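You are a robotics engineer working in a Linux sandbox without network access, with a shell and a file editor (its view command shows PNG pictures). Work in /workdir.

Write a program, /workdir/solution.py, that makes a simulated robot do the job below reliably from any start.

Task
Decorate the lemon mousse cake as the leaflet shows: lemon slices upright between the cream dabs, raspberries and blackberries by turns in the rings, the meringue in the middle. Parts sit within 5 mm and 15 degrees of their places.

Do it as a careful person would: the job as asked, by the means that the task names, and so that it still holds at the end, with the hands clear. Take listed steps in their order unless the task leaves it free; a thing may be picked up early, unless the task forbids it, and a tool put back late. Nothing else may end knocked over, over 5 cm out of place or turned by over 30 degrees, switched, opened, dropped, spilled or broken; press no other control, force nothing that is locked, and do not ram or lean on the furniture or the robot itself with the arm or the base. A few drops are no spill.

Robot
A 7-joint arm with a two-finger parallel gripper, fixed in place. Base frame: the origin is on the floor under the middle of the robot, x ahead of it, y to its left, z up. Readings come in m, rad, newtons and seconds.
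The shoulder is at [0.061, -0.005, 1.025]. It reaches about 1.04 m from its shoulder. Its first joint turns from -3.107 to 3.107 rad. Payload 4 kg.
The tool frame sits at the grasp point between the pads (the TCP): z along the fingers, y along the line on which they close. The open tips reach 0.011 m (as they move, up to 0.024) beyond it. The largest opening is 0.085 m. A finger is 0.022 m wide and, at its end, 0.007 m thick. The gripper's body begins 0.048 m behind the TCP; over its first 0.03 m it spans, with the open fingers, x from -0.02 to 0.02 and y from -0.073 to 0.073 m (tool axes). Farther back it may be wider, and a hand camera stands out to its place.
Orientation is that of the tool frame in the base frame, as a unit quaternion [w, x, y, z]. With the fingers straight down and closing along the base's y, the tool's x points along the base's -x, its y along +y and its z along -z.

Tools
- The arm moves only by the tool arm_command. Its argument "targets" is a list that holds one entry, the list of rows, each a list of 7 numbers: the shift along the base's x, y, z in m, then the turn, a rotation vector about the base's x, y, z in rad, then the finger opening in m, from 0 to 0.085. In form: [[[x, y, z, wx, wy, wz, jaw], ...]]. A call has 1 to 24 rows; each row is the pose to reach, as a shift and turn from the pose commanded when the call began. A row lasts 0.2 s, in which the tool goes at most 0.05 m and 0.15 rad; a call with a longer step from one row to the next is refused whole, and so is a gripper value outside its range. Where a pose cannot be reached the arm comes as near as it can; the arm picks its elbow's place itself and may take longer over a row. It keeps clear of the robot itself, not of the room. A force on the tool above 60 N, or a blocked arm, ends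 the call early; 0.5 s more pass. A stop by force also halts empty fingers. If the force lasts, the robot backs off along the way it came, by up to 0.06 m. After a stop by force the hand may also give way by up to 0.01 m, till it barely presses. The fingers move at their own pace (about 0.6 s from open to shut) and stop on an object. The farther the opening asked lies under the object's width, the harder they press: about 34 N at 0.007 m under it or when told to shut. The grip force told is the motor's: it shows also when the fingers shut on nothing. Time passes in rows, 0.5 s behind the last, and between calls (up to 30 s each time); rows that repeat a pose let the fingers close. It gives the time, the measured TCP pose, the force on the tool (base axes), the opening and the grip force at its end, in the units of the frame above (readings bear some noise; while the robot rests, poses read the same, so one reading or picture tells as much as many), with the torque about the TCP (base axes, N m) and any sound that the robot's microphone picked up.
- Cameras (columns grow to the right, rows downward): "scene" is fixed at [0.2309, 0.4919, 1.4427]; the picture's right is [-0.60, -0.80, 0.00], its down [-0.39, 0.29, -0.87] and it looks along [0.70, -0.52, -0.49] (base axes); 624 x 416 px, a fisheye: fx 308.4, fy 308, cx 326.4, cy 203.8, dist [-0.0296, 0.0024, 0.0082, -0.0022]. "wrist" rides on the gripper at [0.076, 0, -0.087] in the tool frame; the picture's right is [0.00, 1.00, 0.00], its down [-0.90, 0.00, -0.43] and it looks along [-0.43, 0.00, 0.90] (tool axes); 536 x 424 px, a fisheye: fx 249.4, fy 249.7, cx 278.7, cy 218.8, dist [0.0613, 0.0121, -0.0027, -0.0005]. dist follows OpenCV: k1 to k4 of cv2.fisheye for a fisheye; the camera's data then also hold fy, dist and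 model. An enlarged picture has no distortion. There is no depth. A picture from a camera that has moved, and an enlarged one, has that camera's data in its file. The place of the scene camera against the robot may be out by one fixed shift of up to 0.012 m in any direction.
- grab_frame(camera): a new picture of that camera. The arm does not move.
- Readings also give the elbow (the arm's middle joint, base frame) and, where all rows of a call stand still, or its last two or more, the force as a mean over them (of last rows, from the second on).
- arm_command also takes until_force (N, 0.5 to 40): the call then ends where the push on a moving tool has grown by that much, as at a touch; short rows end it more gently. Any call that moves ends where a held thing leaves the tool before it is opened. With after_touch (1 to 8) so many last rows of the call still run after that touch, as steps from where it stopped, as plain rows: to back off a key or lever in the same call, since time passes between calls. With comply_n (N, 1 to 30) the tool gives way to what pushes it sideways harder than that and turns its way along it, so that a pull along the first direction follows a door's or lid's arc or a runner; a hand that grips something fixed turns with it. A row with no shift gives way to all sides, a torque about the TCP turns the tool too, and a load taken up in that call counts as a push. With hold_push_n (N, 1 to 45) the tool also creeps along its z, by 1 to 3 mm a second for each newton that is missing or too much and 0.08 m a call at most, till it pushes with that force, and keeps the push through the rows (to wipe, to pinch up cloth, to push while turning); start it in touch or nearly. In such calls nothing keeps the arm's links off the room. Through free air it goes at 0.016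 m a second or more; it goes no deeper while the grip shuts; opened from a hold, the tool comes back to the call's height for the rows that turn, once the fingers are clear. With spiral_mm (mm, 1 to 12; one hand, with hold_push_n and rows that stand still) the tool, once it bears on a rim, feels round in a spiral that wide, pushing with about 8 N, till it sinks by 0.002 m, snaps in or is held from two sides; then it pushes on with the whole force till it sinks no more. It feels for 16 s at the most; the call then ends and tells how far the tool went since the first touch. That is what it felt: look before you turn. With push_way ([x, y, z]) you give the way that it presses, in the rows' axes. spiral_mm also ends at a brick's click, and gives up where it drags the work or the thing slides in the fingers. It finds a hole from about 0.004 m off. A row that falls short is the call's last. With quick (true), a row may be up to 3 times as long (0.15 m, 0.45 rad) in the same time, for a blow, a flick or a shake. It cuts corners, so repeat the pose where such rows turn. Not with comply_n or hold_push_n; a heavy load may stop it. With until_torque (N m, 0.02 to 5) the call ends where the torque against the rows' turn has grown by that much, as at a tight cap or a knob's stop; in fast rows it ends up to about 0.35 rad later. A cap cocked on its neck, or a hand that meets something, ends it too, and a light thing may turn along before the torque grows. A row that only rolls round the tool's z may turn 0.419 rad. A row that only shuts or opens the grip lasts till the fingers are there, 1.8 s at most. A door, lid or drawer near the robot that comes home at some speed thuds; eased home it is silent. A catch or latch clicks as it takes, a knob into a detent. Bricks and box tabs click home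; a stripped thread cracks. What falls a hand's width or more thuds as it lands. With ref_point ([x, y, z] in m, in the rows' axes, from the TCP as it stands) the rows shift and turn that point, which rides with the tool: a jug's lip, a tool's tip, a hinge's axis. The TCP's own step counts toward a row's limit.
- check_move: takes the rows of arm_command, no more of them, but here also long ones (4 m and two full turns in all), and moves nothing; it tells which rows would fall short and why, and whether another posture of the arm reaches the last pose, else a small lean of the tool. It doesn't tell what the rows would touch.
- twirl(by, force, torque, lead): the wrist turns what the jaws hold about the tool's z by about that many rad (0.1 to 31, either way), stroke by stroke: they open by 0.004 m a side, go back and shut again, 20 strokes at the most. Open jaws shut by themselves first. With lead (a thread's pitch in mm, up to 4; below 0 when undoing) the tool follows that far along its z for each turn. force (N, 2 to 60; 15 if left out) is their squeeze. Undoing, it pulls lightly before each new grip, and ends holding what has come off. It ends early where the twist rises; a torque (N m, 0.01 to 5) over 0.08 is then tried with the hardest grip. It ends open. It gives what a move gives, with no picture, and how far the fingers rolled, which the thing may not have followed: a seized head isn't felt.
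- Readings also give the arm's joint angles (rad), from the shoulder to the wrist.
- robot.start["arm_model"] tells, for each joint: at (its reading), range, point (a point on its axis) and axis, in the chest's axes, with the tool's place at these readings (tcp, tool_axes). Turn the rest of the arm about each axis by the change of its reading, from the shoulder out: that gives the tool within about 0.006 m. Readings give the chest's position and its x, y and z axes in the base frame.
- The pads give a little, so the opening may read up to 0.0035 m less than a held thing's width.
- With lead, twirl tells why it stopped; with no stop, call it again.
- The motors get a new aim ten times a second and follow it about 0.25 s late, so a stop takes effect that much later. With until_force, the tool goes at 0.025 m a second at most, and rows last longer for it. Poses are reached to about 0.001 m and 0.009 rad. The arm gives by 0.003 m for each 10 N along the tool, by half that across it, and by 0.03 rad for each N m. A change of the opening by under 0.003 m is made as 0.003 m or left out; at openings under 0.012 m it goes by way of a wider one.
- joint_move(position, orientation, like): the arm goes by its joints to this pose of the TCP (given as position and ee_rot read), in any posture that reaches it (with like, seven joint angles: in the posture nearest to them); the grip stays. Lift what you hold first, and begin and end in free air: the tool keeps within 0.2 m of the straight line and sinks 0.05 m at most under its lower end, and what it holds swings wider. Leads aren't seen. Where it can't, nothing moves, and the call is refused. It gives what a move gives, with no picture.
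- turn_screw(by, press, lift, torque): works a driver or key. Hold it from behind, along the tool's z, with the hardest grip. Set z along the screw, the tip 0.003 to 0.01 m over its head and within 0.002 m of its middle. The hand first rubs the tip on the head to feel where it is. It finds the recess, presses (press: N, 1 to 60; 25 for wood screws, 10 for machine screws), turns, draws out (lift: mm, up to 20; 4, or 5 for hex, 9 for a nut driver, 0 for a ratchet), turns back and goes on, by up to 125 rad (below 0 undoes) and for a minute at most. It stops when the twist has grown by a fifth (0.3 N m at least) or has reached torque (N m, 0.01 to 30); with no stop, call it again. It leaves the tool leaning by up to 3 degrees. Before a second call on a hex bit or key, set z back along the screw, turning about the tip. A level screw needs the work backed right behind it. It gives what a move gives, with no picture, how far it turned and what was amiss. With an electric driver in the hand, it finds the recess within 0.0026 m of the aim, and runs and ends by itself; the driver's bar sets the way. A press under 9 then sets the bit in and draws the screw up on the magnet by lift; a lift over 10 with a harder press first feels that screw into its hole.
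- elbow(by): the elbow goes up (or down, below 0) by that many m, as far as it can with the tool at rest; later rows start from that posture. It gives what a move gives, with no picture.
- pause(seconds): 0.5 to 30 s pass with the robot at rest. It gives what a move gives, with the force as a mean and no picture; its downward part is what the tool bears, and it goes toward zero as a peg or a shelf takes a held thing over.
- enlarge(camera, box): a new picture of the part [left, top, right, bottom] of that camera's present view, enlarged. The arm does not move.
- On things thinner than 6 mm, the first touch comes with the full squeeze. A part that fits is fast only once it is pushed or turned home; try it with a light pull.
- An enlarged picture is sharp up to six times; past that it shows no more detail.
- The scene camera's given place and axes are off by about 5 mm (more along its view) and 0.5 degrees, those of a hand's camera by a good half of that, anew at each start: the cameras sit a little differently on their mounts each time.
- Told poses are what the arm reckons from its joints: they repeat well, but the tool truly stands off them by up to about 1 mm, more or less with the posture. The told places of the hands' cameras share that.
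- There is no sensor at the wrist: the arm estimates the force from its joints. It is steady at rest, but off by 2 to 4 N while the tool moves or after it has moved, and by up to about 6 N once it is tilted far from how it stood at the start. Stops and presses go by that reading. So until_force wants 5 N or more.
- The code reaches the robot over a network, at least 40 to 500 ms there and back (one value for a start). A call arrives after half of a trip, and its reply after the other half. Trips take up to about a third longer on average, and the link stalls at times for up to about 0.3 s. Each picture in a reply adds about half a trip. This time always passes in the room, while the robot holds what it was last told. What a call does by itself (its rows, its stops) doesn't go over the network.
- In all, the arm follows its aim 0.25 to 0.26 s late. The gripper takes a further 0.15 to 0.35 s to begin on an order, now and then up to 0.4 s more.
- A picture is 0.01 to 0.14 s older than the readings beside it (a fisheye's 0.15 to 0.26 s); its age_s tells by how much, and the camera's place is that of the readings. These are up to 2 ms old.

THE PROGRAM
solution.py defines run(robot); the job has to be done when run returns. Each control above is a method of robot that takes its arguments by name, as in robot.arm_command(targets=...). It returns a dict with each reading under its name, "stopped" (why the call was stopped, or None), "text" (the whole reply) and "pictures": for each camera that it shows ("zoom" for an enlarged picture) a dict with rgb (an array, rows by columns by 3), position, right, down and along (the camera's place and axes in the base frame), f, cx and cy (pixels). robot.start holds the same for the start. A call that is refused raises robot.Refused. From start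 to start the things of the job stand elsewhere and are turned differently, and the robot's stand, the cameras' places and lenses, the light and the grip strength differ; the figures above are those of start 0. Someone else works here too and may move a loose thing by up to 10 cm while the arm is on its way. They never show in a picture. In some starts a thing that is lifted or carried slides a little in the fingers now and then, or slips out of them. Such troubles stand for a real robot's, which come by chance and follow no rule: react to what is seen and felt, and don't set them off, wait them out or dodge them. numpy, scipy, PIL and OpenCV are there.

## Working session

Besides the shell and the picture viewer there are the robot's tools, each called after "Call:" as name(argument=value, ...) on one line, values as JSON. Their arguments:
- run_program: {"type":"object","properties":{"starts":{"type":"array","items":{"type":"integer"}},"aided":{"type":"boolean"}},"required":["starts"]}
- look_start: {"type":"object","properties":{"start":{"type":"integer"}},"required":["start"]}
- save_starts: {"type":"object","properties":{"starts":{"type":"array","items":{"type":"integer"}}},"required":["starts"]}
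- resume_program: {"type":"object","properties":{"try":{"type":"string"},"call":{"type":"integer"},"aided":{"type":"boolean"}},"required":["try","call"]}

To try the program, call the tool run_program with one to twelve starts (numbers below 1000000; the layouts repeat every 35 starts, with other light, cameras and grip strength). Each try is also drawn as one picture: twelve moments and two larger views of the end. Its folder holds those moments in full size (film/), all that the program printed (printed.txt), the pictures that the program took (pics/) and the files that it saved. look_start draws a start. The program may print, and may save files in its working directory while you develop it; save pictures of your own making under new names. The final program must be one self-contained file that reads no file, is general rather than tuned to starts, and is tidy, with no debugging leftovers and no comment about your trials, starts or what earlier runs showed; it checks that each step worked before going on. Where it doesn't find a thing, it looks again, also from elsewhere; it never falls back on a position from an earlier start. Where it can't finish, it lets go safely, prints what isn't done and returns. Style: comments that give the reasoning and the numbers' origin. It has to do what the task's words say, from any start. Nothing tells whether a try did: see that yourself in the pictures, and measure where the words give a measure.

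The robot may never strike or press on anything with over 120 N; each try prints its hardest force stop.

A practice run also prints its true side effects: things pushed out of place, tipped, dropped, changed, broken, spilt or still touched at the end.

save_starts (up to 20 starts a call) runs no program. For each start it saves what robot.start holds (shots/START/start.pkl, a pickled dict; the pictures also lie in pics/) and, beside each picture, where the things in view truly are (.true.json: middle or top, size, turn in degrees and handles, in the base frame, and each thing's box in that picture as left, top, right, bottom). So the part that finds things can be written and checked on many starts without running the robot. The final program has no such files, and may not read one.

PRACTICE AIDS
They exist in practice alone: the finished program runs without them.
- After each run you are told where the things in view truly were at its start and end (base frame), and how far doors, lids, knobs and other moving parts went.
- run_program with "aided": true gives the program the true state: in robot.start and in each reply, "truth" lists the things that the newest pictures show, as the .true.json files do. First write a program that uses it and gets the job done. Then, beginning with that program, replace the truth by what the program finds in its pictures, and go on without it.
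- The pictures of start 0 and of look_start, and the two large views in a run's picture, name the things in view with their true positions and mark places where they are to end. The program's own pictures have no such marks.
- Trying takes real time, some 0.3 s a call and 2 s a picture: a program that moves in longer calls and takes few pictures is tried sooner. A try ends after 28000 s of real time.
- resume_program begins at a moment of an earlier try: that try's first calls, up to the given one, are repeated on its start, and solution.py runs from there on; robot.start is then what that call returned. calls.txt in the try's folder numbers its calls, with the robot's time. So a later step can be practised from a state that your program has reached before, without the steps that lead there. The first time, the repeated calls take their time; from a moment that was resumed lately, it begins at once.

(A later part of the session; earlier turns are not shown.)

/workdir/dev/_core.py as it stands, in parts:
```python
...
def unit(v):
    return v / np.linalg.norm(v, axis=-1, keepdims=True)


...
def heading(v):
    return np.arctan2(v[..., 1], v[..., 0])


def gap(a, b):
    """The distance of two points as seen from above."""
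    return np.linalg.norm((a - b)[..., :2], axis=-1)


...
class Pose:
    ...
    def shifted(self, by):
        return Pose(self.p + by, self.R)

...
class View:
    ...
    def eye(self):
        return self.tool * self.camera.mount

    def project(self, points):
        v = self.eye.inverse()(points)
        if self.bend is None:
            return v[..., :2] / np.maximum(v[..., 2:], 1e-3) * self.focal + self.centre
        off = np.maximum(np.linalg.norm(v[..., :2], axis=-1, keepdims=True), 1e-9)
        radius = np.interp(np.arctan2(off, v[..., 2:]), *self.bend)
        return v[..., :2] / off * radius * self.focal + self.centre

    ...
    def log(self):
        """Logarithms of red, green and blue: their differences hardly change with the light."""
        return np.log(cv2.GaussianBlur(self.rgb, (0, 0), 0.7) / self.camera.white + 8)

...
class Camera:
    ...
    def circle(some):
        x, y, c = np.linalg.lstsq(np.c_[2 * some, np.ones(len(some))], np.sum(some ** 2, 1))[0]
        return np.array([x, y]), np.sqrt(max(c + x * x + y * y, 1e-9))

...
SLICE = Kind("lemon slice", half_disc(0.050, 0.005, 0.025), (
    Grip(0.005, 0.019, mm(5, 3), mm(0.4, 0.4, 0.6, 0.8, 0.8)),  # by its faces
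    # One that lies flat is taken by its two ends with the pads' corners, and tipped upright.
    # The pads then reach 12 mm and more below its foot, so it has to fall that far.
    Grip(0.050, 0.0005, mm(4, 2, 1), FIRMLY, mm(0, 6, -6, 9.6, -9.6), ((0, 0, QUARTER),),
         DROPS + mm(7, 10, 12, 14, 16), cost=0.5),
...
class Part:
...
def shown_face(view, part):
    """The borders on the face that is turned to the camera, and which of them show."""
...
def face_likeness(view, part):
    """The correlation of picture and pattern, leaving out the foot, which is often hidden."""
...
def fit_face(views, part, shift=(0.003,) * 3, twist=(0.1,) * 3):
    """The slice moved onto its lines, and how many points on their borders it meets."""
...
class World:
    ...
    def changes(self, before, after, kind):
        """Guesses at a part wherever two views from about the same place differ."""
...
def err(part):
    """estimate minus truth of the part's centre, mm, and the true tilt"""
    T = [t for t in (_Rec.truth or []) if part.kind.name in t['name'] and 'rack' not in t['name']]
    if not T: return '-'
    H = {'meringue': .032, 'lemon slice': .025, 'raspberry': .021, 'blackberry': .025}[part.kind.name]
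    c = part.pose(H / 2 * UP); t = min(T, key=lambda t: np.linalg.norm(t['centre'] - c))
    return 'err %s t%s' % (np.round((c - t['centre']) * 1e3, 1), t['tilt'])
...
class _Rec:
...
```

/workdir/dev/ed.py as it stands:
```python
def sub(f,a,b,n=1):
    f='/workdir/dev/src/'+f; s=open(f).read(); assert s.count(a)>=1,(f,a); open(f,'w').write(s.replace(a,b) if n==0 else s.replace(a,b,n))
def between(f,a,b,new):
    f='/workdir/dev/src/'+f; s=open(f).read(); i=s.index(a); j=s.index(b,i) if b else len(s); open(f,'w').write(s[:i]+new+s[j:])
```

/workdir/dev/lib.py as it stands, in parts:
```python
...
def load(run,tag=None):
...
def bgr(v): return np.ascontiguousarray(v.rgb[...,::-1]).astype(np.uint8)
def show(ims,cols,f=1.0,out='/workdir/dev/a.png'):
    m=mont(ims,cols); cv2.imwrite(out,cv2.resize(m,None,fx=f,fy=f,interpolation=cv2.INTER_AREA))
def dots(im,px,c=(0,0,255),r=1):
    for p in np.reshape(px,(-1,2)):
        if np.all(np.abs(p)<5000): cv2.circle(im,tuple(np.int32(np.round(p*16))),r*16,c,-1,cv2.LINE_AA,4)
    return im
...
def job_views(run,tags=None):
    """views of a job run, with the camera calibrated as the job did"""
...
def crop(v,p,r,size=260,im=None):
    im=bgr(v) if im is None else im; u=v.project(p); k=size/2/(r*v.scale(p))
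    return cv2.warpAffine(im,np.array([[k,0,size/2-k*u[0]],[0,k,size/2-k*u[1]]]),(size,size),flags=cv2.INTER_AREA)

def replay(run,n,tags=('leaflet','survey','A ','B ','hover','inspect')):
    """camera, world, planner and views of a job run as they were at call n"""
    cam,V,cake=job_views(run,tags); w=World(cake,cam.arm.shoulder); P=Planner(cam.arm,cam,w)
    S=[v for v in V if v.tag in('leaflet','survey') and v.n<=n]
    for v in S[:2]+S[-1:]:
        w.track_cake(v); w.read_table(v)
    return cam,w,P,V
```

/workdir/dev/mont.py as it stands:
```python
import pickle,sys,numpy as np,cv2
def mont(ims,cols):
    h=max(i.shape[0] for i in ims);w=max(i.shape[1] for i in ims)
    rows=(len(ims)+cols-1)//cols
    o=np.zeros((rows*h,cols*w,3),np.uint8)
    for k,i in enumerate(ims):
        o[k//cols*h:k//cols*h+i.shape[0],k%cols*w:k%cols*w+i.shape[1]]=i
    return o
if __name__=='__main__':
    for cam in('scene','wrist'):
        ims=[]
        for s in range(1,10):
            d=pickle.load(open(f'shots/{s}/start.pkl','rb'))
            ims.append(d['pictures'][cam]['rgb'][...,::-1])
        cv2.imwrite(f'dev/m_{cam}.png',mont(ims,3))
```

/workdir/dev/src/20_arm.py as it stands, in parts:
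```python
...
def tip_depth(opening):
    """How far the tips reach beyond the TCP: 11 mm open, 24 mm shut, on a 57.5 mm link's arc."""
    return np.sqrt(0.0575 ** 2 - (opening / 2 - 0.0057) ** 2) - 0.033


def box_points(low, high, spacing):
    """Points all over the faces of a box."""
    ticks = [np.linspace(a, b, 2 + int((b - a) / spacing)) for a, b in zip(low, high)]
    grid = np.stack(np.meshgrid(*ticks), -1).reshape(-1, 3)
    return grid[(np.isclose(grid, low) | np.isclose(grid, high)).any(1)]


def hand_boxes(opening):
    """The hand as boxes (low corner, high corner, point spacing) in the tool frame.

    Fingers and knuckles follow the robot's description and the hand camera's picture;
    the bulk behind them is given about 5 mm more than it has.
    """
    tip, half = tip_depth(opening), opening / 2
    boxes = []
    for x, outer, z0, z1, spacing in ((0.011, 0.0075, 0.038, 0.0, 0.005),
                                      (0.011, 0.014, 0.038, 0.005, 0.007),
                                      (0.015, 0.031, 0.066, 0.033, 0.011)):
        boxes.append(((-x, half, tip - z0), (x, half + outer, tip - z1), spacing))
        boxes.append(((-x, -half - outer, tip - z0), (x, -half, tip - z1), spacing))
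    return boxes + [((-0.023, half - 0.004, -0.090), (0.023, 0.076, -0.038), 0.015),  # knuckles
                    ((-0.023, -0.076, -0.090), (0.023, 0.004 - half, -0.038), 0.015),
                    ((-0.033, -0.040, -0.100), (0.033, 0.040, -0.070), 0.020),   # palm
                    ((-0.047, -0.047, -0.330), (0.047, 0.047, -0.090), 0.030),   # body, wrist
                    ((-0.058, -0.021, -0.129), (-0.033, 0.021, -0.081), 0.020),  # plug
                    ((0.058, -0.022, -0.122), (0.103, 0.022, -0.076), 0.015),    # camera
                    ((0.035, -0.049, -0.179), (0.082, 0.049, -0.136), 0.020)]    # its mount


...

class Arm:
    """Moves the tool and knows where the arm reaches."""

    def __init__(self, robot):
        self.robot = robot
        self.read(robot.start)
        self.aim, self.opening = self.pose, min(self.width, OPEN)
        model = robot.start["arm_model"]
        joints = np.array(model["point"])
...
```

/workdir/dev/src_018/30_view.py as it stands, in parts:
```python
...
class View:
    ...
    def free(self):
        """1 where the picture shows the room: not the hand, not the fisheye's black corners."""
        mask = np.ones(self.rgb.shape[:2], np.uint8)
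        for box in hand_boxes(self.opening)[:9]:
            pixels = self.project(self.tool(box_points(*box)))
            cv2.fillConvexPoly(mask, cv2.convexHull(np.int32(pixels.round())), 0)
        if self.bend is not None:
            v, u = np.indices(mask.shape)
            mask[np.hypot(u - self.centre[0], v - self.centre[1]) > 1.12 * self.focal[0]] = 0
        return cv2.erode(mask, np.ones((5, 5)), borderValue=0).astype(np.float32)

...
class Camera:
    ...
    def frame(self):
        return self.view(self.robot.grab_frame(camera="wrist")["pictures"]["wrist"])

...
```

```bash
cd /workdir/dev && cat > brief.py <<'EOF'
import sys,glob,re
for r in sorted(sum([glob.glob(f'/workdir/runs/{p}*') for p in sys.argv[1:]],[])):
    print('==',r[14:]); last=None; n=0
    for l in open(r+'/out.txt'):
        l=l.strip(); k=l.split('] ',1)[-1]
        if k.startswith(('TROUBLE','LOST','DROP','aside','UNT','DOUBT','put ')) or (k.startswith('grasp') and ('False' in k or 'grip 0' not in k)) or (k.startswith(('slice','locate')) and not k.endswith((' t0',' t1'))) or 'Error' in k:
            if k.startswith('LOST'): k='LOST '+' '.join(m.group(0) for m in re.finditer(r'\(\[[^)]*\)',k) if not re.search(r'0\.(7[56]\d*|83\d*)\], 0\)',m.group(0)))
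            k=re.sub(r' at \[.*','',k); k=re.sub(r'\s+',' ',k)
            if k==last: continue
            last=k; print(l.split(']')[0]+']',k[:135])
EOF
python brief.py 020
```

```text
== 020_start1
[26 54] put 4 heading -3.6984
[28 58] DROP 6 11
[38 70] TROUBLE the lemon slice is no longer in the fingers
[47 80] LOST 
[67 123] put 4 heading -4.0054
[69 128] DROP 11 12
[79 140] TROUBLE the lemon slice is no longer in the fingers
[88 150] LOST ([0.635, 0.366, 0.831], 90)
[95 160] slice [0.6294 0.3767 0.8315] tilt 90 False err [ 0.1 -0.4 0.4] t90
[99 166] slice [0.6288 0.3763 0.831 ] tilt 89 False err [-0.3 -0.7 0.3] t90
[99 166] grasp False grip 1 cost 2.9384 anew 0.1218 held [-9.35 0. 19.5972] lean 58.615
[113 198] aside [0.5752 0.1257 0.7526] tilt 0.0
[141 249] put 4 heading -3.7691
[176 309] put 5 heading 51.3867
[178 312] DROP 2 11
[188 325] TROUBLE the lemon slice is no longer in the fingers
[197 335] LOST 
[217 373] put 5 heading 51.3197
[252 433] put 3 heading -59.5022
== 020_start2
[26 59] put 5 heading 4.3063
[28 64] DROP 8 11
[38 75] TROUBLE the lemon slice is no longer in the fingers
[47 85] LOST ([0.486, 0.401, 0.742], 90)
[68 129] put 5 heading 4.6365
[70 134] DROP 9 12
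[80 145] TROUBLE the lemon slice is no longer in the fingers
[89 155] LOST ([0.486, 0.402, 0.742], 90) ([0.503, 0.414, 0.747], 90)
[101 178] TROUBLE the lemon slice cannot be got at
[115 208] put 5 heading 4.5618
[117 213] DROP 9 14
[127 224] TROUBLE the lemon slice is no longer in the fingers
[136 234] LOST ([0.486, 0.402, 0.742], 90) ([0.503, 0.414, 0.747], 90) ([0.605, 0.406, 0.742], 90)
[149 262] TROUBLE the lemon slice has been moved
== 020_start4
[26 49] put 5 heading 27.9123
[28 52] DROP 5 10
[38 62] TROUBLE the lemon slice is no longer in the fingers
[47 70] LOST 
[68 109] put 5 heading 27.8164
[70 112] DROP 1 11
[80 123] TROUBLE the lemon slice is no longer in the fingers
[89 131] LOST 
[109 168] put 5 heading 27.5417
[111 172] DROP 6 11
[121 181] TROUBLE the lemon slice is no longer in the fingers
[130 190] LOST 
[145 224] TROUBLE the lemon slice has been moved
[160 260] grasp True grip 1 cost 1.2779 anew 0.2384 held [-6. 0. 19.6642] lean 0.0
[179 285] put 5 heading -61.9984
[206 333] grasp True grip 1 cost 1.5591 anew 0.0263 held [ 9.6 0. 19.6642] lean 0.0
[222 356] TROUBLE the lemon slice is no longer in the fingers
[231 364] LOST 
[258 415] put 4 heading -26.8268
[285 460] TROUBLE the lemon slice cannot be got at
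[300 491] put 6 heading 84.6766
[301 492] TROUBLE a move ended early: stopped in row 4: the held thing left the tool; the commanded pose is now the measured one
[310 500] LOST 
[321 520] TROUBLE the lemon slice cannot be got at
[335 548] put 6 heading -95.7897
[361 591] TROUBLE the lemon slice cannot be got at
[371 615] TROUBLE a move ended early: out of reach
[380 634] TROUBLE the lemon slice is not where it seemed
== 020_start5
[26 57] put 4 heading -8.0776
[28 61] DROP 5 13
[38 74] TROUBLE the lemon slice is no longer in the fingers
[47 84] LOST 
[59 109] TROUBLE the lemon slice cannot be got at
[66 128] grasp True grip 1 cost 1.0543 anew 0.1092 held [ 0. 0. 19.6642] lean 0.0
[86 158] TROUBLE a move ended early: stopped in row 1: the held thing left the tool; the commanded pose is now the measured one
[89 164] put 4 heading -98.1024
[99 180] TROUBLE the lemon slice is no longer in the fingers
[108 190] LOST 
[122 225] TROUBLE the lemon slice has been moved
[136 254] put 4 heading -8.1209
[138 260] DROP 10 15
[148 272] TROUBLE the lemon slice is no longer in the fingers
[157 282] LOST ([0.505, 0.306, 0.829], 81)
[164 295] slice [0.5042 0.3192 0.8276] tilt 81 False err [0.2 0.9 0.6] t81
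[168 303] slice [0.5037 0.3191 0.8268] tilt 81 False err [-0.1 0.8 -0.2] t81
[168 303] grasp False grip 2 cost 5.5514 anew 0.2356 held [ 0. -12.5 22.0965] lean 9.0622
[181 326] aside [0.4917 0.4808 0.7464] tilt 90.0
[201 361] slice [0.4918 0.4816 0.7425] tilt 90 False err [-0.3 0.5 0.5] t90
[201 361] grasp False grip 1 cost 3.7 anew 0.0093 held [ 9.2284 0. 19.4988] lean 41.9134
[211 384] aside [0.4077 0.544 0.7444] tilt 90.0
[231 418] slice [0.4081 0.5441 0.7426] tilt 90 False err [-0. 0.9 0.5] t90
[231 418] grasp False grip 2 cost 4.5279 anew 0.0094 held [ -6. -12.5 22.0965] lean 0.6804
[250 448] aside [0.3656 0.5439 0.7444] tilt 90.0
[271 485] slice [0.365 0.5439 0.7427] tilt 90 False err [-0.2 0.7 0.6] t90
[271 485] TROUBLE the lemon slice cannot be got at
[286 523] put 4 heading -8.1703
[288 529] DROP 13 16
[298 542] TROUBLE the lemon slice is no longer in the fingers
[307 552] LOST ([0.376, 0.537, 0.742], 90) ([0.535, 0.309, 0.828], 98)
[314 565] slice [0.5416 0.2991 0.8303] tilt 99 False err [-0.1 0.5 0.4] t98
[318 573] slice [0.5414 0.2993 0.8299] tilt 98 False err [-0.3 0.8 0.2] t98
[318 573] grasp False grip 2 cost 5.4932 anew 0.2174 held [ 0. 12.5 23.0965] lean 9.1498
[331 597] aside [0.4286 0.4388 0.7464] tilt 90.0
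[351 631] slice [0.4283 0.4388 0.7424] tilt 90 False err [0.4 1. 0.4] t90
[351 631] grasp False grip 1 cost 3.2137 anew 0.0093 held [-9.2654 0. 19.5358] lean 48.1297
[365 659] aside [0.3867 0.4809 0.7564] tilt 0.0
[386 700] slice [0.3649 0.544 0.7425] tilt 90 False err [-0.2 0.8 0.5] t90
[394 715] put 4 heading -8.0413
[422 769] TROUBLE the lemon slice cannot be got at
[429 788] slice [0.3649 0.5437 0.7424] tilt 90 False err [-0.2 0.6 0.4] t90
[429 788] grasp False grip 1 cost 2.9245 anew 0.0376 held [-9.3061 0. 19.5687] lean 54.1001
[449 828] aside [0.4076 0.5017 0.7544] tilt 0.0
[479 888] put 5 heading 46.439
[506 934] TROUBLE the lemon slice cannot be got at
[513 953] grasp True grip 1 cost 0.9156 anew 0.0572 held [ 0. 0. 19.6642] lean 0.0
[529 982] put 3 heading 27.0418
```

```bash
cd /workdir/dev && seg(){ awk -F'[][ ]' -v a=$2 -v b=$3 '$2>=a && $2<=b' ../runs/$1/out.txt | grep -v -e '\] ---' -e pushes -e '\] over' -e '   face' | sed 's/  */ /g' | cut -c1-${4:-150}; }; seg 020_start5 47 66 330; echo; seg 020_start4 130 160; echo;  seg 020_start2 47 177 200 | grep -v -e close -e lifted -e refit
```

```text
[47 84] LOST [([0.421, 0.337, 0.752], 0), ([0.336, 0.393, 0.76], 0), ([0.319, 0.419, 0.76], 0), ([0.303, 0.446, 0.76], 0), ([0.286, 0.472, 0.76], 0), ([0.27, 0.498, 0.76], 0)] [0.608 0.2549 0.8984]
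[50 89] survey [0.5429 0.2378 0.8184] [1, 6, 3, 3] strays 0 placed 0 board True rack True leaflet True
[50 89] leads [(array([0.422, 0.332, 0.756]), 'err [ 1.4 -5. 4.9] t0'), (array([0.35 , 0.373, 0.756]), 'err [ 13.8 -19.7 -3.1] t0')]
[54 97] choose 0.3977 [0.3331 0.3998 0.7557]
[59 109] slice [0.3333 0.3973 0.7404] tilt 2 True err [-2.7 4.3 -7.1] t0
[59 109] slice [0.319 0.4199 0.7484] tilt 0 True err [0. 0.9 0.9] t0
[59 109] TROUBLE the lemon slice cannot be got at at [0.3566 0.362 0.9023] side lemon slice
[61 116] survey [0.5427 0.238 0.8184] [1, 6, 3, 3] strays 0 placed 0 board True rack True leaflet True
[61 116] choose 0.3995 [0.4204 0.3381 0.7557]
[66 128] slice [0.4206 0.3372 0.7404] tilt 0 True err [-0.4 0.2 0.9] t0
[66 128] grasp True grip 1 cost 1.0543 anew 0.1092 held [ 0. 0. 19.6642] lean 0.0

[130 190] LOST [([0.409, 0.484, 0.752], 0), ([0.39, 0.495, 0.752], 0), ([0.292, 0.535, 0.76], 0), ([0.266, 0.552, 0.76], 0), ([0.24, 0.568, 0.76], 0),
[133 194] survey [0.4954 0.3892 0.8187] [1, 6, 3, 3] strays 0 placed 0 board True rack True leaflet True
[133 194] leads [(array([0.411, 0.483, 0.756]), 'err [ 1.9 -0.8 5.2] t0'), (array([0.343, 0.506, 0.756]), 'err [-46.5 10.9 5.2] t0'), (array([0.186, 0
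[137 201] choose 0.4167 [0.2878 0.5393 0.7559]
[143 216] slice [0.2884 0.5377 0.7407] tilt 1 True err [-3.6 2.7 -6.8] t0
[143 216] slice [0.2662 0.5519 0.7487] tilt 0 True err [ 0.2 -0.1 1.2] t0
[143 216] grasp True grip 0 cost 3.8689 anew 0.165 held [ 0. 0. 40.4109] lean 0.0
[145 224] hover 32 4.4357 err [-3.6 2.7 -6.8] t0
[145 224] TROUBLE the lemon slice has been moved at [0.2888 0.5377 0.8209] hover lemon slice
[147 227] survey [0.4956 0.3894 0.8187] [1, 6, 3, 3] strays 0 placed 0 board True rack True leaflet True
[147 227] choose 0.4177 [0.2605 0.5552 0.7559]
[152 240] slice [0.2624 0.5541 0.7407] tilt 2 True err [-3.6 2.1 -6.8] t0
[152 240] slice [0.2399 0.5684 0.7487] tilt 0 True err [-0.1 0.4 1.2] t0
[152 240] slice [0.2924 0.5353 0.7487] tilt 1 True err [0.4 0.3 1.2] t0
[152 240] grasp True grip 0 cost 4.2321 anew 0.1096 held [ 0. 0. 40.4109] lean 0.0
[154 247] hover 32 4.1921 err [-3.6 2.1 -6.8] t0
[154 247] TROUBLE the lemon slice has been moved at [0.2627 0.5544 0.8212] hover lemon slice
[156 251] survey [0.4956 0.3894 0.8187] [1, 6, 3, 3] strays 0 placed 0 board True rack True leaflet True
[156 251] choose 0.418 [0.3888 0.4936 0.7559]
[160 260] slice [0.39 0.495 0.7407] tilt 1 True err [-0. -0. 1.2] t0
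[160 260] slice [0.4086 0.4838 0.7407] tilt 1 True err [-0.4 -0.2 1.2] t0
[160 260] grasp True grip 1 cost 1.2779 anew 0.2384 held [-6. 0. 19.6642] lean 0.0

[47 85] LOST [([0.486, 0.401, 0.742], 90), ([0.384, 0.442, 0.76], 0), ([0.365, 0.466, 0.76], 0), ([0.346, 0.491, 0.76], 0), ([0.327, 0.515, 0.76], 0), ([0.308, 0.54, 0.76], 0)] [0.5962 0.3107 0.8985]
[50 89] survey [0.5403 0.2746 0.8184] [1, 5, 3, 3] strays 0 placed 0 board True rack True leaflet True
[50 89] leads [(array([0.486, 0.396, 0.756]), 'err [-0.1 -4.7 14.9] t90'), (array([0.4 , 0.422, 0.756]), 'err [ 16. -19.7 -3.1] t0'), (array([ 0.62 , -0.357, 0.756]), 'err [ 134.2 -757.9 14.9] t90'), 
[54 97] choose 0.4107 [0.3814 0.4461 0.7556]
[60 114] slice [0.3836 0.4414 0.7484] tilt 0 True err [-0.4 -0.6 0.9] t0
[60 114] slice [0.3646 0.466 0.7484] tilt 0 True err [-0.4 -0. 0.9] t0
[60 114] grasp True grip 0 cost 0.0158 anew 0.0014 held [ 0. 0. 38.4109] lean 0.0
[62 119] hover 32 0.5238 err [-0.4 -0.6 0.9] t0
[68 129] put 5 heading 4.6365
[70 134] DROP 9 12
[89 155] LOST [([0.486, 0.402, 0.742], 90), ([0.503, 0.414, 0.747], 90), ([0.365, 0.466, 0.76], 0), ([0.346, 0.491, 0.76], 0), ([0.327, 0.515, 0.76], 0), ([0.308, 0.54, 0.76], 0)] [0.5966 0.3103 0.898
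[92 159] survey [0.5402 0.2747 0.8184] [1, 4, 3, 3] strays 0 placed 0 board True rack True leaflet True
[92 159] leads [(array([0.486, 0.396, 0.756]), 'err [-0.1 -5.7 14.9] t90'), (array([0.4 , 0.422, 0.756]), 'err [ 35. -43.7 -3.1] t0'), (array([ 0.62 , -0.357, 0.756]), 'err [ 134.2 -758.9 14.9] t90'),
[96 167] choose 0.4128 [0.3623 0.4719 0.7556]
[101 178] slice [0.362 0.4695 0.7404] tilt 2 True err [-3. 3.5 -7.1] t0
[101 178] slice [0.3459 0.4908 0.7484] tilt 0 True err [-0.1 -0.2 0.9] t0
[101 178] TROUBLE the lemon slice cannot be got at at [0.3784 0.4287 0.8974] side lemon slice
[103 184] survey [0.5403 0.2747 0.8184] [1, 4, 3, 3] strays 0 placed 0 board True rack True leaflet True
[103 184] choose 0.4151 [0.3428 0.4968 0.7556]
[107 194] slice [0.327 0.5152 0.7484] tilt 0 True err [0. 0.2 0.9] t0
[107 194] slice [0.346 0.4906 0.7484] tilt 0 True err [ 0. -0.4 0.9] t0
[107 194] slice [0.365 0.4661 0.7484] tilt 0 True err [-0. 0.1 0.9] t0
[107 194] grasp True grip 0 cost 0.1651 anew 0.0894 held [ 3. -0. 38.4109] lean 0.0
[109 199] hover 32 0.3377 err [ 0. -0.4 0.9] t0
[115 208] put 5 heading 4.5618
[117 213] DROP 9 14
[136 234] LOST [([0.486, 0.402, 0.742], 90), ([0.503, 0.414, 0.747], 90), ([0.365, 0.466, 0.76], 0), ([0.605, 0.406, 0.742], 90), ([0.327, 0.515, 0.76], 0), ([0.308, 0.54, 0.76], 0)] [0.5944 0.3087 0.
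[139 239] survey [0.5401 0.2745 0.8184] [1, 3, 3, 3] strays 0 placed 0 board True rack True leaflet True
[139 239] leads [(array([0.486, 0.396, 0.756]), 'err [-0.1 -5.7 14.9] t90'), (array([0.4 , 0.422, 0.756]), 'err [ 35. -43.7 -3.1] t0'), (array([ 0.62 , -0.357, 0.756]), 'err [ 15.2 -762.9 14.9] t90'),
[143 247] choose 0.4185 [0.3264 0.5248 0.7556]
[147 256] slice [0.3245 0.5187 0.7404] tilt 4 True err [-2.5 3.7 -7.1] t0
[147 256] slice [0.3081 0.5394 0.7484] tilt 1 True err [ 0.1 -0.6 0.9] t0
[147 256] grasp True grip 0 cost 4.1538 anew 0.0901 held [ 3. 0. 40.4109] lean 0.0
[149 262] hover 32 4.125 err [-2.5 3.7 -7.1] t0
[149 262] TROUBLE the lemon slice has been moved at [0.3217 0.5163 0.821 ] hover lemon slice
[151 266] survey [0.54 0.2746 0.8184] [1, 3, 3, 3] strays 0 placed 0 board True rack True leaflet True
[151 266] choose 0.4211 [0.3042 0.5495 0.7556]
[156 279] slice [0.3051 0.5428 0.7404] tilt 3 True err [-2.9 2.8 -7.1] t0
[156 279] slice [0.327 0.5149 0.7484] tilt 1 True err [-0. -0.1 0.9] t0
[156 279] slice [0.308 0.5395 0.7484] tilt 0 True err [ 0. -0.5 0.9] t0
[156 279] grasp True grip 0 cost 3.8156 anew 0.0657 held [ 3. -0. 40.4109] lean 0.0
[158 286] hover 32 3.6246 err [-2.9 2.8 -7.1] t0
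[158 286] TROUBLE the lemon slice has been moved at [0.3029 0.5409 0.8202] hover lemon slice
[160 290] survey [0.5398 0.2746 0.8184] [1, 3, 3, 3] strays 0 placed 0 board True rack True leaflet True
[160 290] choose 1.4128 [0.3619 0.4719 0.7556]
[164 300] slice [0.3649 0.4699 0.7534] tilt 2 False err [-0.5 3.8 5.9] t0
[164 300] grasp True grip 0 cost 0.4988 anew 0.1392 held [ 3.9503 0. 37.9957] lean 10.3619
[166 303] hover 32 2.6312 err [-0.5 3.8 5.9] t0
[166 303] TROUBLE the lemon slice has been moved at [0.3661 0.4727 0.8315] hover lemon slice
[168 307] survey [0.5403 0.2748 0.8184] [1, 3, 3, 3] strays 0 placed 0 board True rack True leaflet True
[168 307] choose 1.4178 [0.3242 0.5221 0.7556]
[173 321] slice [0.3263 0.5193 0.7404] tilt 2 True err [-0.7 4.3 -7.1] t0
[173 321] slice [0.308 0.5395 0.7484] tilt 0 True err [-0. -0.5 0.9] t0
[173 321] grasp True grip 0 cost 4.1897 anew 0.0074 held [-3. 0. 40.4109] lean 0.0
[175 327] hover 32 5.0572 err [-0.7 4.3 -7.1] t0
[175 327] TROUBLE the lemon slice has been moved at [0.3287 0.5212 0.8206] hover lemon slice
[177 331] survey [0.5401 0.2747 0.8184] [1, 3, 3, 3] strays 0 placed 0 board True rack True leaflet True
```

```bash
cd /workdir/dev && grep -h -B3 "err \[.* -[67]\.[0-9]\] t0" ../runs/020_start2/out.txt | grep face | head -8; cat > t_side2.py <<'EOF'
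from lib import *
import _core
run,n='020_start2',101
cam,w,P,V=replay(run,n,('leaflet','survey','side lemon'))
a,b=[v for v in V if v.tag.startswith('side') and v.n<=n][-2:]; _core._Rec.truth=b.truth
g=min((p for p in w.loose if p.kind is SLICE),key=lambda p:gap(p.middle,np.array([0.3623,0.4719,0])))
print(err(g),np.degrees(heading(g.pose.R[:,0])))
for view in (a,b):
    first,met=fit_face([view],g); print('first',err(first),round(met),np.degrees(first.tilt).round(),[round(face_likeness(v,first),2) for v in (a,b)])
    sight=unit(first.pose.p-view.eye.p)
    print(np.array([[face_likeness(v,Part(SLICE,first.pose.shifted(d*sight))) for d in np.arange(-10,11)*.0013] for v in (a,b)]).round(1))
ims=[]
for v in (a,b):
    im=bgr(v); dots(im,v.project(shown_face(v,g)[0])); ims.append(crop(v,g.middle,.06,450,im))
show(ims,2)
EOF
python t_side2.py
```

```text
[101 178]    face [0.363  0.4682 0.7424] 2 [-0.1124  0.9776] err [-2.2  2.6 -5.1] t0
[101 178]    face [0.3459 0.4908 0.7478] 0 [0.9229 0.9628] err [-0.1 -0.2  0.3] t0
[147 256]    face [0.3251 0.5192 0.7395] 4 [0.9702 0.1842] err [-2.8  4.2 -8. ] t0
[147 256]    face [0.3079 0.5395 0.7477] 1 [0.9522 0.8012] err [-0.1 -0.3  0.2] t0
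[156 279]    face [0.3052 0.5429 0.7395] 3 [-0.104   0.9527] err [-3.3  3.2 -8. ] t0
[156 279]    face [0.3269 0.5151 0.7476] 1 [0.9467 0.9697] err [-0.1  0.3  0.1] t0
[156 279]    face [0.308  0.5397 0.7477] 0 [0.9346 0.944 ] err [-0.  -0.2  0.2] t0
[173 321]    face [0.3268 0.5182 0.7422] 2 [0.0457 0.9682] err [-0.6  3.3 -5.3] t0
err [-3.1  5.3 -3.1] t0 -141.63485185822398
first err [-2.9  4.7 -1.8] t0 3 6.0 [np.float32(-0.09), np.float32(-0.43)]
[[-0.1 -0.1 -0.1 -0.1 -0.1 -0.1 -0.1 -0.1 -0.1 -0.1 -0.1 -0.1 -0.1 -0.1 -0.1 -0.1 -0.1 -0.1 -0.1 -0.1 -0. ]
 [ 0.   0.2 -0.1 -0.  -0.   0.   0.1  0.2  0.1 -0.5 -0.4 -0.2  0.   0.8  0.3 -0.2 -0.1 -0.3 -0.  -0.1  0. ]]
first err [-0.7  0.6 -0.3] t0 69 1.0 [np.float32(0.38), np.float32(0.97)]
[[ 0.   0.1  0.2  0.4  0.1 -0.5 -0.5 -0.4  0.1  0.9  0.4 -0.3 -0.2 -0.3 -0.1  0.1 -0.1  0.2  0.1 -0.  -0. ]
 [ 0.9  0.9  0.9  0.9  0.9  1.   1.   1.   1.   1.   1.   1.   1.   1.   1.   1.   1.   1.   1.   1.   1. ]]
```

View /workdir/dev/a.png

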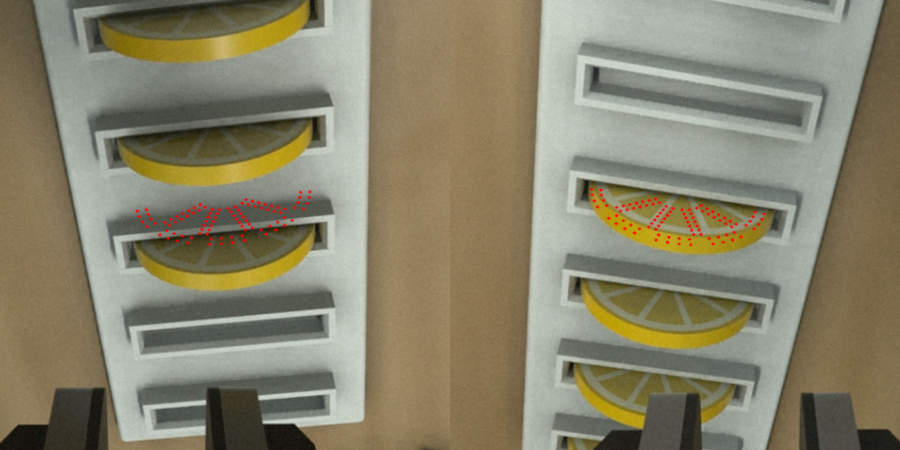

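```bash
cd /workdir/dev && for r in 020_start1 020_start4 020_start5; do awk '/grasp .* grip [12]/{p=1; print substr($0,1,34), $(NF-1),$NF; next} /grasp/{p=0} p&&/close |closed|lifted|over|TROUB|pushes/{gsub(/  +/," "); print "   " substr($0,1,105)}' ../runs/$r/out.txt | grep -v "close.*\[0\.[0-2], 0\.[0-2], 0\.[0-2], 0\.[0-2]\]" | grep -v "over"; done | head -90
```

```text
[99 166] grasp False grip 1 cost 2 lean 58.615
   [112 197] close 0.0494 0.0496 [0.6, 1.1, 0.9, 1.2]
   [112 197] closed err [-0.5 -0.7 0.5] t90
   [113 198] lifted err [ 0.1 -0. -0. ] t90
   [125 220] pushes [2.7 2.2 2. 1.9 1.5 1.4 2. 2.1 1.6 1.5] err [-0. -0.4 0.1] t1
[160 260] grasp True grip 1 cost 1 lean 0.0
   [168 272] close 0.0496 0.0504 [0.1, 0.1, 0.1, 0.3]
   [173 278] close 0.0494 0.05 [0.0, 0.7, 0.2, 0.4]
   [178 284] close 0.0493 0.0497 [0.9, 0.9, 1.0, 0.5]
   [178 284] closed err [-0.1 0.2 1.9] t0
   [179 285] lifted err [-0.6 0.8 1.3] t0
   [194 307] pushes [1.6 1.6 1.9 1.8 2. 1.5 2. 1. 1.8 1.9] err [ 0.3 -0. 1.3] t0
[206 333] grasp True grip 1 cost 1 lean 0.0
   [213 346] close 0.0496 0.05 [0.9, 0.6, 0.6, 0.7]
   [213 346] closed err [-0. 0.7 2. ] t0
   [222 356] TROUBLE the lemon slice is no longer in the fingers at [0.4006 0.4882 0.8002] side lemon slice
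[66 128] grasp True grip 1 cost 1. lean 0.0
   [74 141] close 0.0496 0.0496 [0.4, 0.3, 0.2, 0.0]
   [79 148] close 0.0494 0.0496 [0.3, 0.3, 0.1, 0.3]
   [84 155] close 0.0493 0.05 [0.1, 0.2, 0.6, 0.5]
   [86 158] TROUBLE a move ended early: stopped in row 1: the held thing left the tool; the commanded pose i
[168 303] grasp False grip 2 cost  lean 9.0622
   [175 318] close 0.0246 0.0252 [0.2, 0.1, 0.4, 0.2]
   [180 324] close 0.0244 0.0244 [0.8, 1.2, 1.3, 1.2]
   [180 324] closed err [-0.2 0. -0.2] t81
   [181 326] lifted err [-0.9 0.2 0.6] t81
   [193 346] pushes [2.4 1.8 1.3 2.8 1.9 2.4 1.7 2.9 3.6 3.1] err [-0.2 -0.3 0.1] t90
[201 361] grasp False grip 1 cost  lean 41.9134
   [209 380] close 0.0496 0.0496 [0.9, 0.4, 0.5, 0.8]
   [209 380] closed err [-0.2 0.6 -0.2] t90
   [211 384] lifted err [-0.7 -0. 0.6] t90
   [223 403] pushes [3.4 2.6 1.4 1. 1. 1.5 1.1 1.1 0.7 1.1] err [-0.2 0.9 0.3] t90
[231 418] grasp False grip 2 cost  lean 0.6804
   [239 433] close 0.0246 0.0248 [0.2, 0.9, 0.0, 0.4]
   [249 447] close 0.0243 0.0244 [0.8, 0.9, 0.5, 0.6]
   [249 447] closed err [-0. 0. -0.2] t90
   [250 448] lifted err [0.5 0.8 0.4] t89
   [262 468] pushes [2.4 2.4 2.3 2. 2.2 1.8 2.6 2. 1.3 2.1] err [0.2 0.8 0.8] t89
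   [271 485] TROUBLE the lemon slice cannot be got at at [0.3303 0.5673 0.89 ] side lemon slice
[318 573] grasp False grip 2 cost  lean 9.1498
   [325 588] close 0.0246 0.0248 [0.3, 0.7, 0.2, 0.4]
   [330 595] close 0.0244 0.0244 [1.1, 0.9, 0.8, 0.4]
   [330 595] closed err [-0.1 0.5 0.4] t98
   [331 597] lifted err [0.2 0. 0.2] t98
   [343 616] pushes [1.4 2.6 2.2 2.8 2.4 2.2 2.6 2.6 2.7 2. ] err [-0.3 0.8 0.2] t90
[351 631] grasp False grip 1 cost  lean 48.1297
   [359 651] close 0.0496 0.0496 [0.4, 0.6, 0.5, 0.0]
   [364 657] close 0.0494 0.05 [0.9, 0.5, 0.7, 0.7]
   [364 657] closed err [ 0.3 -0.1 -0.5] t90
   [365 659] lifted err [-0.1 0.1 0.7] t90
   [377 681] pushes [2.2 2.1 2.6 2.3 3.1 2.8 2.1 1.8 1.7 1.4] err [0.6 0.2 0.4] t0
[429 788] grasp False grip 1 cost  lean 54.1001
   [438 813] close 0.0496 0.05 [0.9, 0.2, 0.3, 0.5]
   [448 826] close 0.0493 0.0492 [0.0, 0.9, 0.5, 1.2]
   [448 826] closed err [-0.2 0.4 -0.4] t90
   [449 828] lifted err [-0.3 -0.2 0.1] t90
   [462 854] pushes [2. 1.5 2.1 2.3 2.8 2.4 2.8 1. 0.8 0.1] err [0.1 0.5 0. ] t0
[513 953] grasp True grip 1 cost 0 lean 0.0
   [522 972] close 0.0496 0.0504 [0.2, 0.7, 0.5, 0.6]
   [527 979] close 0.0494 0.0496 [0.6, 1.2, 0.5, 0.3]
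   [527 979] closed err [-0.1 0.2 1.8] t0
   [529 982] lifted err [-0.4 0.2 1.4] t0
   [547 1008] pushes [1.4 0.6 1.5 2. 1.8 1.9 1.5 1.5 1.7 1.6] err [-0.8 0.3 2.6] t0
```

```bash
cd /workdir/dev && python - <<'EOF'
import pickle,numpy as np
L=pickle.load(open('../runs/020_start4/log.pkl','rb'))
for e in L[368:374]:
    r=e['reply']; print(e['n'],e['call'],np.round(r.get('position',0),3),np.round(r.get('joint angles',0),2), len(e['kw'].get('targets',[[]])[0]), [l for l in r['text'].split('\n') if 'reach' in l])
EOF
awk -F'[][ ]' '$2>=350 && $2<=400' ../runs/020_start4/out.txt | grep -e choose -e TROUB -e '] slice' | cut -c1-130; python mont.py 2>/dev/null; ls ../runs/020_start4/pics | tail -3
```

```text
368 enlarge 0 0 0 []
369 arm_command [0.408 0.31  1.121] [ 1.16  0.23  0.56  1.41 -0.15  1.34  0.14] 12 []
370 grab_frame 0 0 0 []
371 arm_command [0.132 0.084 0.997] [ 1.29 -0.49 -0.14  2.38  0.2   1.27 -1.45] 21 ["out of reach, approached as far as the arm can: row 10 (row 10: the arm would meet the robot's body; short by 0.013 m and 0.017 rad)"]
372 arm_command [0.409 0.31  1.12 ] [ 1.19  0.24  0.62  1.4  -0.17  1.35  0.15] 12 []
373 grab_frame 0 0 0 []
[355 577] slice [0.4543 0.4405 0.8187] tilt 0 True err [0.3 0.5 1.2] t0
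[357 580] choose 1.4182 [0.407  0.4826 0.7559]
[361 591] slice [0.4083 0.4834 0.7407] tilt 0 True err [-0.7  0.4  1.2] t0
[361 591] slice [0.4549 0.4407 0.8187] tilt 0 True err [0.9 0.7 1.2] t0
[361 591] TROUBLE the lemon slice cannot be got at at [0.4525 0.4738 0.9035] side lemon slice
[363 596] choose 1.4216 [0.2069 0.5917 0.7559]
[368 607] slice [0.2102 0.587  0.7407] tilt 3 True err [-3.8  2.  -6.8] t0
[368 607] slice [0.2141 0.5849 0.7487] tilt 0 True err [ 0.1 -0.1  1.2] t0
[368 607] TROUBLE the lemon slice cannot be got at at [0.2424 0.5648 0.9031] side lemon slice
[370 612] choose 1.5118 [ 0.0196 -0.0372  0.7559]
[371 615] TROUBLE a move ended early: out of reach at [0.132  0.0837 0.9966] survey
[373 618] choose 1.5269 [0.0225 0.1274 0.7559]
[374 622] TROUBLE a move ended early: out of reach at [0.0426 0.1789 0.929 ] survey
[376 625] choose 1.5413 [0.2072 0.1505 0.7559]
[380 634] TROUBLE the lemon slice is not where it seemed at [0.1944 0.2189 0.9034] side lemon slice
[382 639] choose 1.5453 [0.2244 0.1617 0.7559]
[386 647] TROUBLE the lemon slice is not where it seemed at [0.2594 0.1286 0.9037] side lemon slice
[388 650] choose 1.5697 [0.3115 0.2468 0.7559]
[392 657] TROUBLE the lemon slice is not where it seemed at [0.2659 0.2107 0.9032] side lemon slice
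[394 663] choose 1.5746 [0.264  0.3161 0.7559]
[398 671] TROUBLE the lemon slice is not where it seemed at [0.2252 0.2774 0.9032] side lemon slice
448_zoom.png
450_wrist.json
450_wrist.png
```

```bash
cd /workdir/dev && cat > t_chg.py <<'EOF'
from lib import *
import _core
ims=[]
for run,n in (('020_start4',50),('020_start4',133),('020_start1',200),('020_start5',160)):
    cam,w,P,V=replay(run,n,('leaflet','survey')); S=[v for v in V if v.tag=='survey' and v.n<=n]; a,b=S[-2:]
    L=w.changes(a,b,SLICE); im=bgr(b)
    for p in L: cv2.circle(im,tuple(np.int32(b.project(p.middle))),9,(0,0,255),1)
    for p in w.loose: dots(im,b.project(p.middle),(255,0,0))
    ims.append(im); print(run,n,len(L))
show(ims,2)
EOF
python t_chg.py
```

```text
020_start4 50 6
020_start4 133 7
020_start1 200 2
020_start5 160 3
```

View /workdir/dev/a.png

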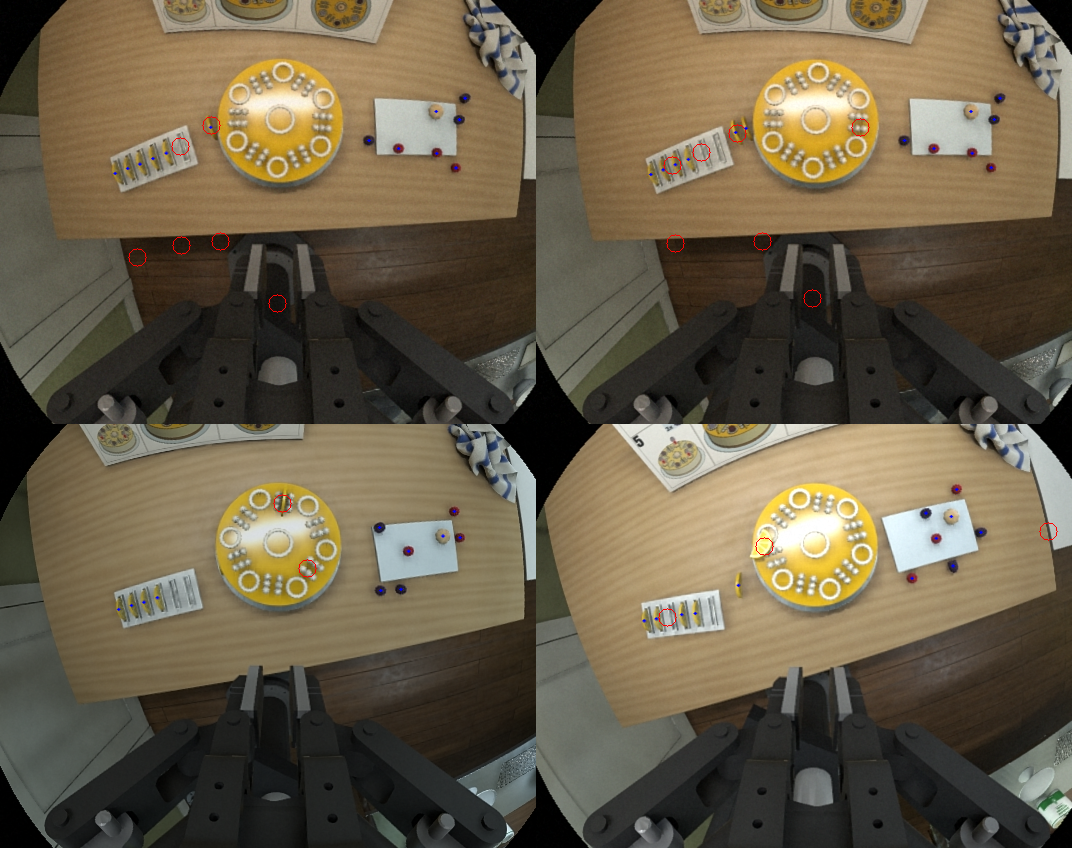

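```bash
cd /workdir/dev && python - <<'EOF'
from ed import *
f='20_arm.py'
between(f,"def hand_boxes(opening):","class Arm:",'''def finger_boxes(opening):
    """The fingers as boxes (low corner, high corner, point spacing) in the tool frame.

    They follow the robot's description and the hand camera's picture.
    """
    tip, half = tip_depth(opening), opening / 2
    sizes = [(0.011, half + 0.0075, tip - 0.038, tip, 0.005),  # the pad and what backs it
             (0.011, half + 0.014, tip - 0.038, tip - 0.005, 0.007),
             (0.015, half + 0.031, tip - 0.066, tip - 0.033, 0.011)]
    # The outer link, some 14 mm thick, runs from the finger to a crank that turns as it shuts.
    crank = 0.575 - np.arcsin((half - 0.0057) / 0.0575)
    for y, z in np.linspace([half + 0.0257, tip - 0.051],
                            [0.0306 + 0.0317 * np.cos(crank), 0.0317 * np.sin(crank) - 0.0835], 5):
        sizes.append((0.021, y + 0.008, z - 0.016, z + 0.008, 0.014))
    boxes = [((-x, half, low), (x, outer, high), spacing) for x, outer, low, high, spacing in sizes]
    return boxes + [(np.multiply(low, [1, -1, 1]), np.multiply(high, [1, -1, 1]), spacing)
                    for low, high, spacing in boxes]


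# The rest of the hand is given about 5 mm more than it has.
BULK = [((-0.023, -0.045, -0.100), (0.023, 0.045, -0.045), 0.015),   # knuckles
        ((-0.033, -0.040, -0.100), (0.033, 0.040, -0.070), 0.020),   # palm
        ((-0.047, -0.047, -0.330), (0.047, 0.047, -0.090), 0.030),   # body, wrist
        ((-0.058, -0.021, -0.129), (-0.033, 0.021, -0.081), 0.020),  # plug
        ((0.058, -0.022, -0.122), (0.103, 0.022, -0.076), 0.015),    # camera
        ((0.035, -0.049, -0.179), (0.082, 0.049, -0.136), 0.020)]    # its mount


@lru_cache
def hand_points(*openings):
    """Points all over the hand, with the fingers at each of these openings."""
    return np.vstack([box_points(*box) for box in sum(map(finger_boxes, openings), BULK)])


''')
sub(f,"ticks = [np.linspace(a, b, 2 + int((b - a) / spacing)) for a, b in zip(low, high)]","ticks = [np.linspace(a, b, 2 + int(abs(b - a) / spacing)) for a, b in zip(low, high)]")
sub('30_view.py',"for box in hand_boxes(self.opening)[:9]:","for box in finger_boxes(self.opening) + BULK[:2]:")
EOF
cat > t_hand.py <<'EOF'
from lib import *
cam,V,cake=job_views('019_start8',('survey',)); ims=[]; seen=set()
for v in V:
    k=round(v.opening,2)
    if k in seen: continue
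    seen.add(k); im=bgr(v); im=np.uint8(255*(im/255.)**.6); im[v.free<.5]=im[v.free<.5]*[.7,.7,1.0]+[0,0,0]
    c=cv2.findContours(np.uint8(v.free),cv2.RETR_LIST,cv2.CHAIN_APPROX_NONE)[0]; cv2.drawContours(im,c,-1,(0,255,0),1); ims.append(im[150:]); print(v.opening)
show(ims[:4],2); print(len(hand_points(.03)),len(hand_points(.03,.02)))
EOF
python t_hand.py
```

```text
0.0853
0.0372
0.0139
0.0264
1766 2998
```

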